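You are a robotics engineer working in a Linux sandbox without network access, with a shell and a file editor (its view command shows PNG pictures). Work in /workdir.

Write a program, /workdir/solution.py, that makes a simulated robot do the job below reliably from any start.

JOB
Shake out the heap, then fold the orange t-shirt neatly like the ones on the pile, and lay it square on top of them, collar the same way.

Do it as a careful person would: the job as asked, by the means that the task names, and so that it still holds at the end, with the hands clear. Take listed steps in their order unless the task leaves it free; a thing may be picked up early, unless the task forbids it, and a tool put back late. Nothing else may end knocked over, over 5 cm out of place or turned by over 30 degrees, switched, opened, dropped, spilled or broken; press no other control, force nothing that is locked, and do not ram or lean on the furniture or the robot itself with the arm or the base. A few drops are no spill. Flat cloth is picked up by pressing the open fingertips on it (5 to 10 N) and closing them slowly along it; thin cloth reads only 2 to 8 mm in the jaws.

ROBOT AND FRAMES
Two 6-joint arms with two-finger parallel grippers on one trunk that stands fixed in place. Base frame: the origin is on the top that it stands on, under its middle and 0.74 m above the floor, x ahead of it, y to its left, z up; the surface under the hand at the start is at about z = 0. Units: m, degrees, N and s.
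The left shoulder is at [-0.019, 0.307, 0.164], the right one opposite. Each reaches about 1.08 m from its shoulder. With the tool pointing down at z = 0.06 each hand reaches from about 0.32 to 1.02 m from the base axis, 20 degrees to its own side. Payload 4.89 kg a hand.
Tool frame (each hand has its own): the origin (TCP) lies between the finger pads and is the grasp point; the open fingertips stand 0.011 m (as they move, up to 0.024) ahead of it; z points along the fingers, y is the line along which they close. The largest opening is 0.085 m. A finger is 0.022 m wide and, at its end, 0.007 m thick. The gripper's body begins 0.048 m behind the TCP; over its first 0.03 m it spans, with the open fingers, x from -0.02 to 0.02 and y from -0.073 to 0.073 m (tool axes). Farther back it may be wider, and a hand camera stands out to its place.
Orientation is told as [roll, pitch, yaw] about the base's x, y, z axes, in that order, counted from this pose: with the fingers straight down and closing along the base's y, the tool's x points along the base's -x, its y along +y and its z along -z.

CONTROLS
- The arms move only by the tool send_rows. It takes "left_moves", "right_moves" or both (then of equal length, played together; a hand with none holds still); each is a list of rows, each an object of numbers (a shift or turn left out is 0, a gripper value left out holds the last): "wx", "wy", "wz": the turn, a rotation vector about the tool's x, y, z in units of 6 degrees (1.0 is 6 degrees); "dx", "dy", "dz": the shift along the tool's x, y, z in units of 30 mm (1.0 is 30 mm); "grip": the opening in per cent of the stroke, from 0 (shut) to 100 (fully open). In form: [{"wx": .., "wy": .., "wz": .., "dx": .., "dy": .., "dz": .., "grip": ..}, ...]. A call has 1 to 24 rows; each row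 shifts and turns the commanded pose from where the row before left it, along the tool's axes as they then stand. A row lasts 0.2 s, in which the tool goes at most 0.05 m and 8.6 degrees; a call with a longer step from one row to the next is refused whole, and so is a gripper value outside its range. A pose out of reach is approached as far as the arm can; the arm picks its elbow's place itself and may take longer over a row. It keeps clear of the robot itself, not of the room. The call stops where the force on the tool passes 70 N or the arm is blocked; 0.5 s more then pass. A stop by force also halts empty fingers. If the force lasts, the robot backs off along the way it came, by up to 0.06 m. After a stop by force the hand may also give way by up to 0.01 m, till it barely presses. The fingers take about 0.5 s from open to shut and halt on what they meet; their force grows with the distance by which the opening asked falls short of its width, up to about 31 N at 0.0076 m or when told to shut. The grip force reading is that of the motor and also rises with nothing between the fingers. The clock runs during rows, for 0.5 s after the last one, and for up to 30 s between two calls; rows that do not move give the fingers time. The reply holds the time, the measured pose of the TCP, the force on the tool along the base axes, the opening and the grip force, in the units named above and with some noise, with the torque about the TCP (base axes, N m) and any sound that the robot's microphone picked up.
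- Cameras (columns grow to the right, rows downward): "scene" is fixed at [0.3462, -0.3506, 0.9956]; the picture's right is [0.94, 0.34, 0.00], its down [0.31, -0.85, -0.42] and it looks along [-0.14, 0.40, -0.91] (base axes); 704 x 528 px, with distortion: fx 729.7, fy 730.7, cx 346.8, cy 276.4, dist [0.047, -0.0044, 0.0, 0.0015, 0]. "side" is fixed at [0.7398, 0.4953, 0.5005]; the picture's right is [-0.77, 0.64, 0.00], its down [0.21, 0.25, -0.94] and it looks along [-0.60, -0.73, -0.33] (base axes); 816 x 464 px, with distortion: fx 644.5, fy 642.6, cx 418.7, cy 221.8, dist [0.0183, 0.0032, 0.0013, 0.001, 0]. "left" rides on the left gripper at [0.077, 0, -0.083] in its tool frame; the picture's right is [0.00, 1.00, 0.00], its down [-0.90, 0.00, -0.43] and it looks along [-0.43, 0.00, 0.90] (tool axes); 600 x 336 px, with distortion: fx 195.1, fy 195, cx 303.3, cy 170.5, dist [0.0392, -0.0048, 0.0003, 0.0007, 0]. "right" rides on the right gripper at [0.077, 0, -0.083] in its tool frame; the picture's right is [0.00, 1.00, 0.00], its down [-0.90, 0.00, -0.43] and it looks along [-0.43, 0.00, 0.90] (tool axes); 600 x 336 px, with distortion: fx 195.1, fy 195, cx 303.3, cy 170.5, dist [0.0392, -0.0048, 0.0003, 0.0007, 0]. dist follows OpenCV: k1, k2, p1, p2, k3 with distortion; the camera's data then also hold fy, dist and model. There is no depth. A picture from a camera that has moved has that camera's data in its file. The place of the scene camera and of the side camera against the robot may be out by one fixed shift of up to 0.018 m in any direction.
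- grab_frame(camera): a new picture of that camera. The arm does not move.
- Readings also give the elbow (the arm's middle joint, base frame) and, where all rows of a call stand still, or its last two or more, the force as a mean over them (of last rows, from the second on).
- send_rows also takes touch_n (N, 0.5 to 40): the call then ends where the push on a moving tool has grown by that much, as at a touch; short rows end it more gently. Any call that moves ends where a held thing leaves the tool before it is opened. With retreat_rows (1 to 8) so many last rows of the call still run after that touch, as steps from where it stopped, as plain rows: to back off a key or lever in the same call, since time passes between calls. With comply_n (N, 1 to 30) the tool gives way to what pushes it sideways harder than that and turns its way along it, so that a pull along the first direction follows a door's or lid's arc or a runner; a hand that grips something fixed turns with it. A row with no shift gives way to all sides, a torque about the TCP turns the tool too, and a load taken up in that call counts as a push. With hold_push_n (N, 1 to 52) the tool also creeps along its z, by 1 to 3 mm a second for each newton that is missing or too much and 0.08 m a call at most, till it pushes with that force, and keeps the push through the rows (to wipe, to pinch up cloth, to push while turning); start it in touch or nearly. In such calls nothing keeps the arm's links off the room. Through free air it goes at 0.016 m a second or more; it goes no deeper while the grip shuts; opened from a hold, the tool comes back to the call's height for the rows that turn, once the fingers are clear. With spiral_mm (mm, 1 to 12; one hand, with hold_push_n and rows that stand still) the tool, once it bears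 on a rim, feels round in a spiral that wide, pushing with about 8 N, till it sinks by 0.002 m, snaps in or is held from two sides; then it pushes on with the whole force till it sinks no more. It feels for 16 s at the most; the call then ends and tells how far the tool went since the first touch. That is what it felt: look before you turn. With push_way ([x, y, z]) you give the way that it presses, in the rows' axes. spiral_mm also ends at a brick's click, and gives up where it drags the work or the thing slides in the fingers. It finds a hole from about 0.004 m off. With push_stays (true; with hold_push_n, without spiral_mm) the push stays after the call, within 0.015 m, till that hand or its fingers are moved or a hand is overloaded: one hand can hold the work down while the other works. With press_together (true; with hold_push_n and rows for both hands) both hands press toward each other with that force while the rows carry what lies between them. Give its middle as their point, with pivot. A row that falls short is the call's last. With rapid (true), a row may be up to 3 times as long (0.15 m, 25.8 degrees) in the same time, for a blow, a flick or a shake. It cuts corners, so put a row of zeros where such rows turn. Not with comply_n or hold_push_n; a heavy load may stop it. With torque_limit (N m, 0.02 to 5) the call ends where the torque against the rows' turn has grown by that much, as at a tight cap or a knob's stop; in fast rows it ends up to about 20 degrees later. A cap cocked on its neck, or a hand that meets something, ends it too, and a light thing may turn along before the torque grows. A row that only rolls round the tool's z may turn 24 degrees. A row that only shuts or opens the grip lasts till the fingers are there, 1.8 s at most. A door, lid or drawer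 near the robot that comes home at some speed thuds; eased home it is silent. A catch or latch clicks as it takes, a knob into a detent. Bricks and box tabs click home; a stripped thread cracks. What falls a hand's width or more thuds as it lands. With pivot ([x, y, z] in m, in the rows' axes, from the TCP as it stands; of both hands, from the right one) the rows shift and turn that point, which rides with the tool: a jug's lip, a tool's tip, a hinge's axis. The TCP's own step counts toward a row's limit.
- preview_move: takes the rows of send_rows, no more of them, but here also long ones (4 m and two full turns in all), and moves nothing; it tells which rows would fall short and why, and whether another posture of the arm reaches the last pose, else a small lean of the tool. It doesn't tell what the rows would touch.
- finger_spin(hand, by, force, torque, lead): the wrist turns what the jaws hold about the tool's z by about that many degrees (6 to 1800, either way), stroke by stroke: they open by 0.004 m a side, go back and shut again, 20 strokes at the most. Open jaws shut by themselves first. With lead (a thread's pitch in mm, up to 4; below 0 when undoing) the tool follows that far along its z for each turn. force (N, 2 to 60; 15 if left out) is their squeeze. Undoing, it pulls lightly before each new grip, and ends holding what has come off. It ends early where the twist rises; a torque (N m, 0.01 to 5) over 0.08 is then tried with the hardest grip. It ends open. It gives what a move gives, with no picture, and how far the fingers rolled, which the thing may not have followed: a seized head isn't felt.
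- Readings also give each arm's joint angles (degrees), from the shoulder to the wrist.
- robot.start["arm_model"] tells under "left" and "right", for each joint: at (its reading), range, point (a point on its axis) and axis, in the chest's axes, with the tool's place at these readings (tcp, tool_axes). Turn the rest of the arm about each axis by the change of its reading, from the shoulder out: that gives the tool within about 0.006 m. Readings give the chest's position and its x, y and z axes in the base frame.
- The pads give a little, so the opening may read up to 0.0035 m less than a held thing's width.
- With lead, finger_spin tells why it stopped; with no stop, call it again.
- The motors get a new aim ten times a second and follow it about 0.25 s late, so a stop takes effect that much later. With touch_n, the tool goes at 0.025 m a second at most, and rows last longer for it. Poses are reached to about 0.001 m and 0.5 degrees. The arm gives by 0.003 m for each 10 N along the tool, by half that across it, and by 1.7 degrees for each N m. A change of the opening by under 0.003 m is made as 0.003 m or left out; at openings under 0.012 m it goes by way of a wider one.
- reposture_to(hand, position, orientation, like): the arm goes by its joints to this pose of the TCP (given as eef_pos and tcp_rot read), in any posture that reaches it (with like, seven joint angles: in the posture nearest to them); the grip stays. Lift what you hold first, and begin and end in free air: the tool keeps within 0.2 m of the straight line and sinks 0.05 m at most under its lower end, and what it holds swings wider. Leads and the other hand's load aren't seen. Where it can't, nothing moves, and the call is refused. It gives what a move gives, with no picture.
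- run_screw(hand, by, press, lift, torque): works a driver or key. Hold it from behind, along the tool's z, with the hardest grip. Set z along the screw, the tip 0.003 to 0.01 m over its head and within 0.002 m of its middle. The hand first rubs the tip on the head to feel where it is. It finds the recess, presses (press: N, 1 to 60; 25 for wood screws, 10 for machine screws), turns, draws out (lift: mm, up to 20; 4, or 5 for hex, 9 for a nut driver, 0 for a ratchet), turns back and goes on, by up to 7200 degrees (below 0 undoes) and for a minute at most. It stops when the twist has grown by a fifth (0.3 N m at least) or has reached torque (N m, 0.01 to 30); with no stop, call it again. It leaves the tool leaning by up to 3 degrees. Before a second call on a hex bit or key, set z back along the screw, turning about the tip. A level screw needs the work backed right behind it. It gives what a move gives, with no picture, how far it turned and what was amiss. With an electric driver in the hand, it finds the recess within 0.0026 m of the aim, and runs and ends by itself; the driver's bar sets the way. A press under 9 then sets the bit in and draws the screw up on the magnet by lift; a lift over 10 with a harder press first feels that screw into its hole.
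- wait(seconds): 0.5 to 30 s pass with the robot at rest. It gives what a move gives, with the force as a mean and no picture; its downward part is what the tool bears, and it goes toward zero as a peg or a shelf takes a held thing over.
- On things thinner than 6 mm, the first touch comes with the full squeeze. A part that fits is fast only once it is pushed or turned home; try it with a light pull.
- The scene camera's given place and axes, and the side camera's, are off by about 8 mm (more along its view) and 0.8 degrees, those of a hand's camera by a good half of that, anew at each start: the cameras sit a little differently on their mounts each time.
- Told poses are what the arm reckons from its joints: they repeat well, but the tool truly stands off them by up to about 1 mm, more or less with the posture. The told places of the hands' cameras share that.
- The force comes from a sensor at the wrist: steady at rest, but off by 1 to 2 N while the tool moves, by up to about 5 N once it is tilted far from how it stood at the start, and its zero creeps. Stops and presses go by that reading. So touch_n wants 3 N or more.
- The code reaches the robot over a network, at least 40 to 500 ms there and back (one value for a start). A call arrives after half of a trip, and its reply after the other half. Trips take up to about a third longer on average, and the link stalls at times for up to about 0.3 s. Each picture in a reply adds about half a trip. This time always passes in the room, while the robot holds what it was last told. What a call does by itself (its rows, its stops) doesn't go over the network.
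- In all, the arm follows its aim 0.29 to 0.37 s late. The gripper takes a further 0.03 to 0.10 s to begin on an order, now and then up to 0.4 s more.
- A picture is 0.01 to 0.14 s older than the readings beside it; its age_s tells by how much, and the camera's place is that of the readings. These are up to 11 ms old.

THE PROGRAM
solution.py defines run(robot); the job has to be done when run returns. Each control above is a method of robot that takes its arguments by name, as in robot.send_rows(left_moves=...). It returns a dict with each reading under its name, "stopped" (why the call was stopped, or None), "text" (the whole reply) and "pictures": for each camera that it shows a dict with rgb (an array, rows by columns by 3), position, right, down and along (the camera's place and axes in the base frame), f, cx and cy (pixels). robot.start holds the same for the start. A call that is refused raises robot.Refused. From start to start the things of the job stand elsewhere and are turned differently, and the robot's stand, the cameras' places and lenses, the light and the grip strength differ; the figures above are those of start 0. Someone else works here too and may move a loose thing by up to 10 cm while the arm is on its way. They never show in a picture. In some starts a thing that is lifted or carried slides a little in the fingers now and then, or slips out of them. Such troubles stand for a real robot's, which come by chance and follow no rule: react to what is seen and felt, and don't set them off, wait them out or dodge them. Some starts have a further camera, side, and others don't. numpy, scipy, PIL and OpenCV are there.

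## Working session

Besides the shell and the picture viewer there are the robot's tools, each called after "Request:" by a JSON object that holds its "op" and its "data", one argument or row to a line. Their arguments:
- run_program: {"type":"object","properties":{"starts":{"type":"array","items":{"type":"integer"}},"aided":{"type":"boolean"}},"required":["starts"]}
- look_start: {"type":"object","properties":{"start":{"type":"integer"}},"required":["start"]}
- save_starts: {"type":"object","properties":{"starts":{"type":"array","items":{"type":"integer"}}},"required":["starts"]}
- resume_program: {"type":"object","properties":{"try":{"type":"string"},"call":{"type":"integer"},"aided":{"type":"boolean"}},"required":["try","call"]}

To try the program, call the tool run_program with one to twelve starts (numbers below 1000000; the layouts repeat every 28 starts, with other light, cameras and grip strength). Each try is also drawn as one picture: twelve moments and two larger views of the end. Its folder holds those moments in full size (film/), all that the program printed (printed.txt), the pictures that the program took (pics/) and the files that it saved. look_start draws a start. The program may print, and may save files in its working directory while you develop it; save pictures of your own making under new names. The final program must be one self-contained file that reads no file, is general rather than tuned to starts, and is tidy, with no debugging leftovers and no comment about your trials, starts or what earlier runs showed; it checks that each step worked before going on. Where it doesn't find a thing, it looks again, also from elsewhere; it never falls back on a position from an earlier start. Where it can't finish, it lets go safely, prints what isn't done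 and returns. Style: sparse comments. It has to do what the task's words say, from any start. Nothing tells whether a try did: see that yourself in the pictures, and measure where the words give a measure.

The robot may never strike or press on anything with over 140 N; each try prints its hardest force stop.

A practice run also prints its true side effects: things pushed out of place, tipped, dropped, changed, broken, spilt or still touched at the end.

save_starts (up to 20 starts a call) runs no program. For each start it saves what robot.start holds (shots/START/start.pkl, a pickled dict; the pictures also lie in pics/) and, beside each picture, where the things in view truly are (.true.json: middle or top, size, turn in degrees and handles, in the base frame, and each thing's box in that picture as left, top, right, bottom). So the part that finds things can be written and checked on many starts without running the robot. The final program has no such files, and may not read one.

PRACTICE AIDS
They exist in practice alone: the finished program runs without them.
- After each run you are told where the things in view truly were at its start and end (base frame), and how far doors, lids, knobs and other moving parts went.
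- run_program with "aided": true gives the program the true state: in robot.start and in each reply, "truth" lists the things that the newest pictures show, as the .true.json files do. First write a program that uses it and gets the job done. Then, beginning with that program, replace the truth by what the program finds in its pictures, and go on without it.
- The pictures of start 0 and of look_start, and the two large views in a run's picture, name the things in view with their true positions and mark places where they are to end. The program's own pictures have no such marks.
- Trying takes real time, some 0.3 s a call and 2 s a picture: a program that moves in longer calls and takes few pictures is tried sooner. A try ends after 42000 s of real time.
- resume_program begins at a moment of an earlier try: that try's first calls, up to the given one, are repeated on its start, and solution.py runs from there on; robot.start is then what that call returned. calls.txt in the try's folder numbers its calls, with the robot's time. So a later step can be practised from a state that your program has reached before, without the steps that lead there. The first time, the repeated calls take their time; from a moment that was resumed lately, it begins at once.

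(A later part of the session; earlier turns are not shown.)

View /workdir/v/fin.jpg

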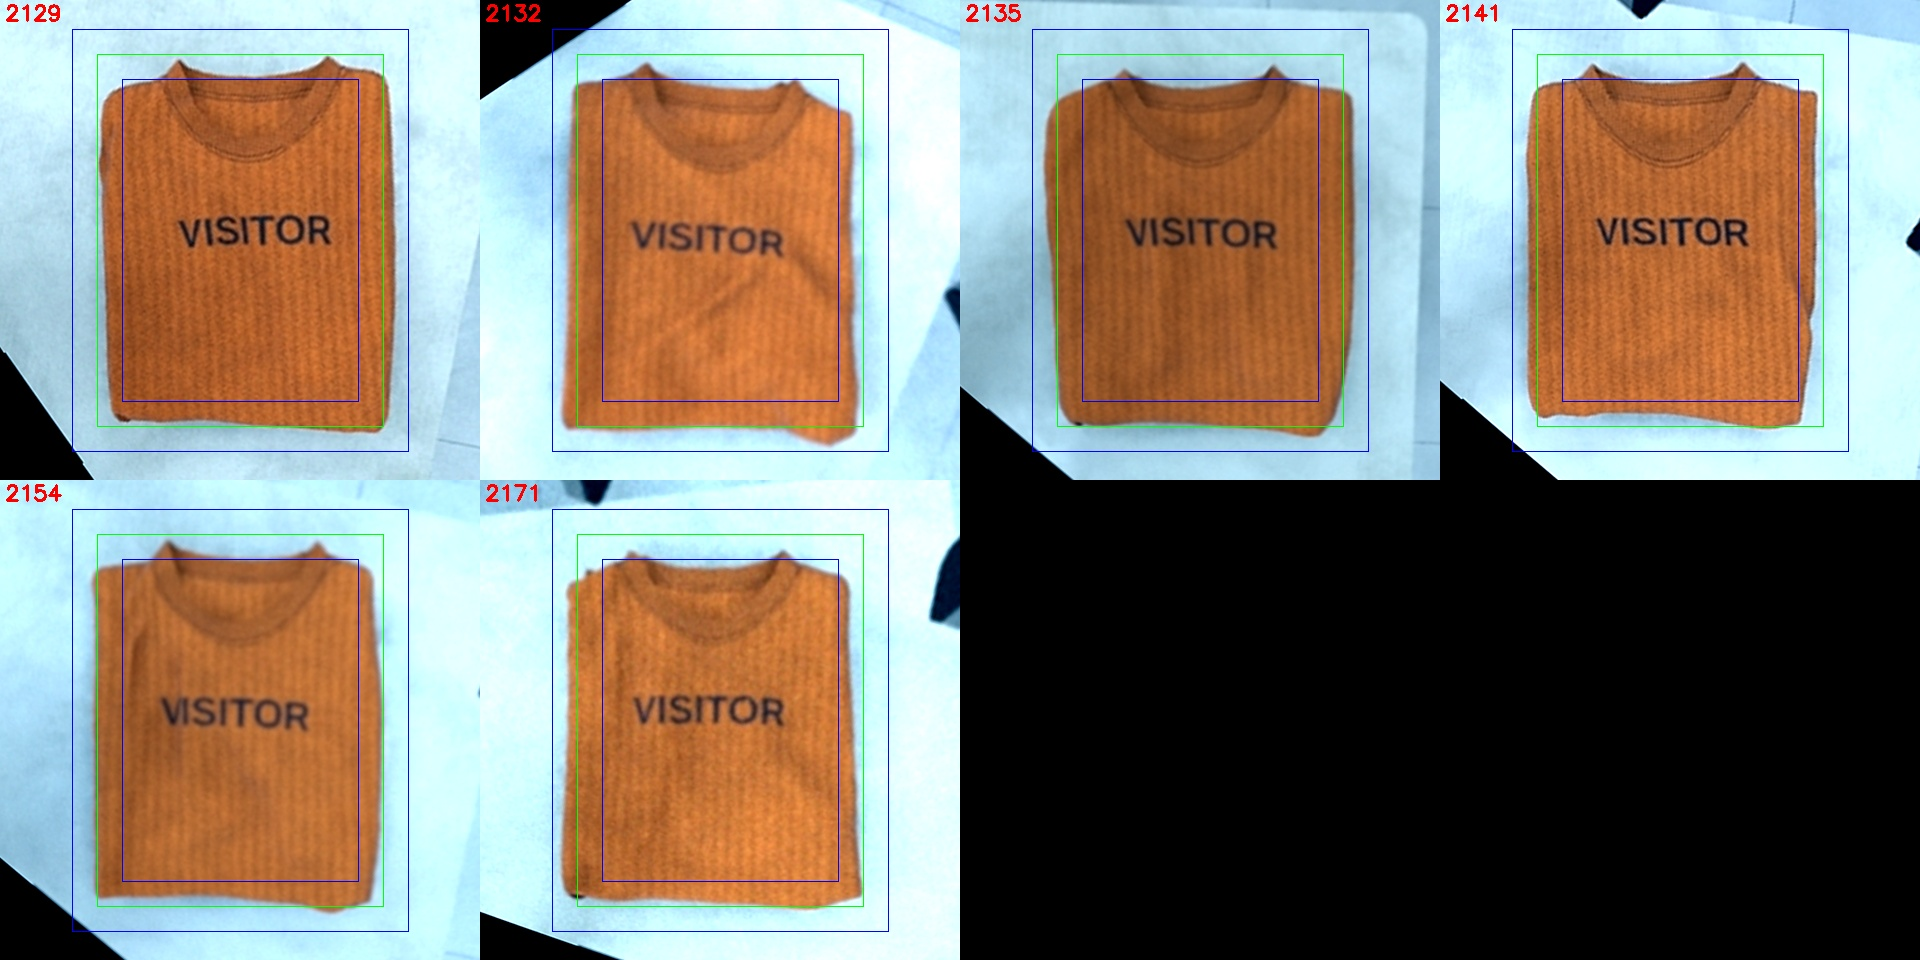

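Request:
{"op": "run_program", "data": {
  "starts": [2133,2137,2144,2149,2152,2155]
}}

```text
start 2133: the program ran to its end; ended at 246 s after 73 calls; force stops 0; side effects: none; picture: runs/033_start2133/film.png
truly, at the start (base frame, m): orange t-shirt middle [0.22, -0.123, 0.044], its own corners (two of the hem, then the upper outer ends) [[0.28, -0.051, 0.004], [0.225, -0.144, 0.002], [0.188, 0.022, 0.012], [0.311, -0.116, 0.001]], the middle of its top edge [0.12, -0.178, 0.005], 12% lying open; folded orange t-shirt middle [0.593, -0.359, 0.029], turned -23.0 degrees; folded orange t-shirt middle [0.594, -0.361, 0.009], turned -25.0 degrees
truly, at the end (base frame, m): orange t-shirt middle [0.583, -0.376, 0.05], its own corners (two of the hem, then the upper outer ends) [[0.617, -0.227, 0.043], [0.664, -0.267, 0.041], [0.559, -0.329, 0.04], [0.653, -0.353, 0.049]], the middle of its top edge [0.65, -0.208, 0.041], 29% lying open; folded orange t-shirt middle [0.593, -0.359, 0.029], turned -23.0 degrees; folded orange t-shirt middle [0.594, -0.361, 0.009], turned -25.0 degrees

start 2137: the program ran to its end; ended at 220 s after 74 calls; force stops 0; side effects: none; picture: runs/033_start2137/film.png
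truly, at the start (base frame, m): orange t-shirt middle [0.22, -0.123, 0.044], its own corners (two of the hem, then the upper outer ends) [[0.28, -0.051, 0.004], [0.225, -0.144, 0.002], [0.188, 0.022, 0.012], [0.311, -0.116, 0.001]], the middle of its top edge [0.12, -0.178, 0.005], 12% lying open; folded orange t-shirt middle [0.601, -0.354, 0.029], turned -48.0 degrees; folded orange t-shirt middle [0.606, -0.351, 0.009], turned -51.0 degrees
truly, at the end (base frame, m): orange t-shirt middle [0.588, -0.367, 0.05], its own corners (two of the hem, then the upper outer ends) [[0.673, -0.247, 0.041], [0.699, -0.309, 0.041], [0.588, -0.303, 0.04], [0.664, -0.37, 0.049]], the middle of its top edge [0.728, -0.244, 0.041], 29% lying open; folded orange t-shirt middle [0.601, -0.354, 0.029], turned -48.0 degrees; folded orange t-shirt middle [0.606, -0.351, 0.009], turned -51.0 degrees

start 2144: the program ran to its end; ended at 222 s after 74 calls; force stops 0; side effects: none; picture: runs/033_start2144/film.png
truly, at the start (base frame, m): orange t-shirt middle [0.22, -0.123, 0.044], its own corners (two of the hem, then the upper outer ends) [[0.28, -0.051, 0.004], [0.225, -0.144, 0.002], [0.188, 0.022, 0.012], [0.311, -0.116, 0.001]], the middle of its top edge [0.12, -0.178, 0.005], 12% lying open; folded orange t-shirt middle [0.607, -0.373, 0.029], turned -34.0 degrees; folded orange t-shirt middle [0.601, -0.364, 0.009], turned -36.0 degrees
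truly, at the end (base frame, m): orange t-shirt middle [0.595, -0.391, 0.049], its own corners (two of the hem, then the upper outer ends) [[0.635, -0.231, 0.048], [0.678, -0.302, 0.041], [0.571, -0.319, 0.04], [0.658, -0.382, 0.05]], the middle of its top edge [0.698, -0.24, 0.041], 29% lying open; folded orange t-shirt middle [0.607, -0.373, 0.029], turned -34.0 degrees; folded orange t-shirt middle [0.601, -0.364, 0.009], turned -36.0 degrees

start 2149: the program ran to its end; ended at 237 s after 75 calls; force stops 0; side effects: none; picture: runs/033_start2149/film.png
truly, at the start (base frame, m): orange t-shirt middle [0.22, -0.123, 0.044], its own corners (two of the hem, then the upper outer ends) [[0.28, -0.051, 0.004], [0.225, -0.144, 0.002], [0.188, 0.022, 0.012], [0.311, -0.116, 0.001]], the middle of its top edge [0.12, -0.178, 0.005], 12% lying open; folded orange t-shirt middle [0.559, -0.315, 0.029], turned -34.0 degrees; folded orange t-shirt middle [0.552, -0.306, 0.009], turned -37.0 degrees
truly, at the end (base frame, m): orange t-shirt middle [0.547, -0.335, 0.05], its own corners (two of the hem, then the upper outer ends) [[0.596, -0.168, 0.041], [0.625, -0.238, 0.041], [0.523, -0.293, 0.04], [0.613, -0.32, 0.049]], the middle of its top edge [0.651, -0.187, 0.042], 30% lying open; folded orange t-shirt middle [0.559, -0.315, 0.029], turned -34.0 degrees; folded orange t-shirt middle [0.552, -0.306, 0.009], turned -37.0 degrees

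start 2152: the program ran to its end; ended at 226 s after 74 calls; force stops 0; side effects: none; picture: runs/033_start2152/film.png
truly, at the start (base frame, m): orange t-shirt middle [0.22, -0.123, 0.044], its own corners (two of the hem, then the upper outer ends) [[0.28, -0.051, 0.004], [0.225, -0.144, 0.002], [0.188, 0.022, 0.012], [0.311, -0.116, 0.001]], the middle of its top edge [0.12, -0.178, 0.005], 12% lying open; folded orange t-shirt middle [0.577, -0.398, 0.029], turned -35.0 degrees; folded orange t-shirt middle [0.57, -0.388, 0.009], turned -37.0 degrees
truly, at the end (base frame, m): orange t-shirt middle [0.567, -0.416, 0.049], its own corners (two of the hem, then the upper outer ends) [[0.621, -0.252, 0.041], [0.643, -0.322, 0.041], [0.544, -0.354, 0.04], [0.634, -0.408, 0.049]], the middle of its top edge [0.669, -0.267, 0.042], 29% lying open; folded orange t-shirt middle [0.577, -0.398, 0.029], turned -35.0 degrees; folded orange t-shirt middle [0.57, -0.388, 0.009], turned -37.0 degrees

start 2155: the program ran to its end; ended at 232 s after 73 calls; force stops 0; side effects: none; picture: runs/033_start2155/film.png
truly, at the start (base frame, m): orange t-shirt middle [0.22, -0.123, 0.044], its own corners (two of the hem, then the upper outer ends) [[0.28, -0.051, 0.004], [0.225, -0.144, 0.002], [0.188, 0.022, 0.012], [0.311, -0.116, 0.001]], the middle of its top edge [0.12, -0.178, 0.005], 12% lying open; folded orange t-shirt middle [0.566, -0.374, 0.029], turned -46.0 degrees; folded orange t-shirt middle [0.568, -0.369, 0.009], turned -48.0 degrees
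truly, at the end (base frame, m): orange t-shirt middle [0.555, -0.385, 0.05], its own corners (two of the hem, then the upper outer ends) [[0.628, -0.239, 0.052], [0.655, -0.32, 0.041], [0.548, -0.322, 0.04], [0.619, -0.388, 0.054]], the middle of its top edge [0.678, -0.255, 0.042], 29% lying open; folded orange t-shirt middle [0.566, -0.374, 0.029], turned -46.0 degrees; folded orange t-shirt middle [0.568, -0.369, 0.009], turned -48.0 degrees
```

```bash
cd /workdir && cmp solution.py dev/sol_032.py && cmp solution.py runs/033_start2155/solution.py && echo same; tail -n 5 runs/033_start*/printed.txt; python3 dev/jd.py 033 2133,2137,2144,2149,2152,2155
```

```text
same
==> runs/033_start2133/printed.txt <==

==> runs/033_start2137/printed.txt <==

==> runs/033_start2144/printed.txt <==

==> runs/033_start2149/printed.txt <==

==> runs/033_start2152/printed.txt <==

==> runs/033_start2155/printed.txt <==
2133 bare pile 0.347 x 0.270 | outline a -0.185..0.166 b -0.137..0.151 | print shift 0.004 0.010 turn -0.1
2137 bare pile 0.349 x 0.272 | outline a -0.191..0.175 b -0.142..0.147 | print shift 0.007 0.001 turn -0.5
2144 bare pile 0.343 x 0.267 | outline a -0.188..0.161 b -0.146..0.137 | print shift -0.001 -0.009 turn 0.8
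2149 bare pile 0.351 x 0.274 | outline a -0.182..0.176 b -0.152..0.152 | print shift 0.007 0.007 turn -1.0
2152 bare pile 0.346 x 0.270 | outline a -0.174..0.173 b -0.148..0.143 | print shift 0.004 0.002 turn -0.5
2155 bare pile 0.353 x 0.275 | outline a -0.177..0.177 b -0.137..0.157 | print shift 0.009 0.010 turn 1.0
```

View /workdir/v/fin.jpg

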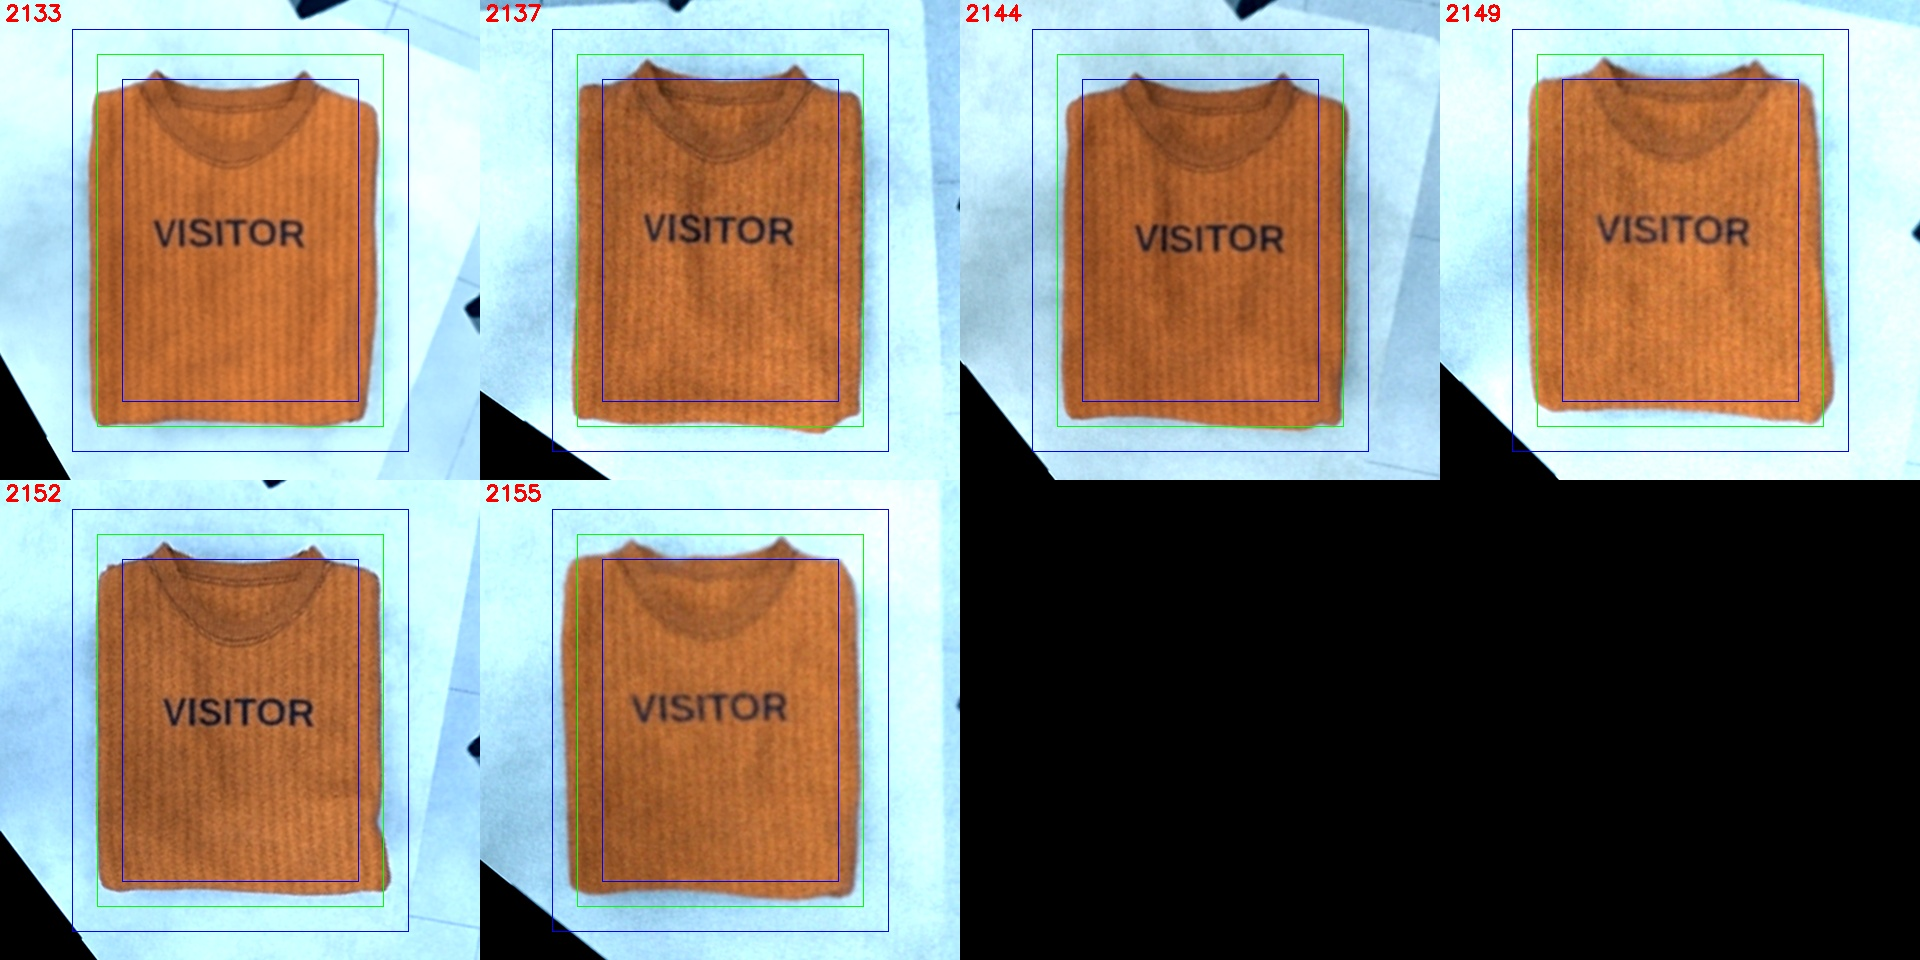

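```bash
cd /workdir && head -c 1500 runs/033_start2155/calls.txt; echo; for d in runs/032_start* runs/033_start*; do echo $d $(wc -l < $d/calls.txt) pinches=$(grep -c hold_push $d/calls.txt) $(grep -ci "slip\|left the\|blocked\|refus\|thud" $d/calls.txt); done; cat runs/03[23]_start*/calls.txt | sed 's/[0-9.-]\+//g' | cut -c1-140 | sort | uniq -c | sort -rn | head -20; python3 -c "import solution; print(solution.run)"
```

```text
1 1.8 s send_rows
2 1.9 s grab_frame
3 2.0 s grab_frame
4 5.6 s send_rows
5 5.7 s grab_frame
6 7.7 s send_rows
7 7.8 s grab_frame
8 13.6 s send_rows
9 13.7 s grab_frame
10 19.3 s send_rows
11 21.4 s send_rows
12 24.6 s send_rows
13 24.7 s grab_frame
14 31.8 s send_rows
15 31.9 s grab_frame
16 34.2 s send_rows
17 42.5 s send_rows
18 46.4 s send_rows
19 49.9 s send_rows
20 53.9 s send_rows
21 57.4 s send_rows
22 57.5 s grab_frame
23 59.6 s send_rows
24 62.7 s send_rows
25 67.5 s send_rows
26 69.0 s send_rows
27 71.3 s send_rows
28 72.9 s send_rows
29 78.7 s send_rows
30 78.7 s grab_frame
31 78.9 s grab_frame
32 81.6 s send_rows
33 83.3 s send_rows
34 86.9 s send_rows
35 87.0 s grab_frame
36 89.4 s send_rows
37 97.1 s send_rows
38 101.0 s send_rows
39 104.2 s send_rows
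40 108.8 s send_rows
41 108.9 s grab_frame
42 114.2 s send_rows
43 118.2 s send_rows
44 120.1 s send_rows
45 125.6 s send_rows
46 127.3 s send_rows
47 131.2 s send_rows
48 131.3 s grab_frame
49 135.9 s send_rows
50 144.2 s send_rows
51 147.5 s send_rows
52 152.8 s send_rows
53 156.7 s send_rows
54 159.0 s send_rows
55 164.3 s send_rows
56 164.4 s grab_frame
57 170.3 s send_rows
58 170.4 s grab_frame
59 175.5 s send_rows
60 183.8 s send_rows
61 188.2 s send_rows
62 193.4 s send_rows
63 198.2 s send_rows
64 202.1 s send_rows
65 203.6 s send_rows
66 208.0 s send_rows
67 213.2 s send_rows
68 218.3 s send_rows
69 220.2 s send_rows
70 225.4 s send_rows
71 230.5 s send_rows
72 232.0 s send_rows
73 232.1 s grab_frame

runs/032_start2129 75 pinches=0 0
runs/032_start2132 74 pinches=0 0
runs/032_start2135 73 pinches=0 0
runs/032_start2141 74 pinches=0 0
runs/032_start2154 73 pinches=0 0
runs/032_start2171 86 pinches=0 0
runs/033_start2133 73 pinches=0 0
runs/033_start2137 74 pinches=0 0
runs/033_start2144 74 pinches=0 0
runs/033_start2149 75 pinches=0 0
runs/033_start2152 74 pinches=0 0
runs/033_start2155 73 pinches=0 0
    703   s send_rows
    195   s grab_frame
<function run at 0x7fc1bafc1440>
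```

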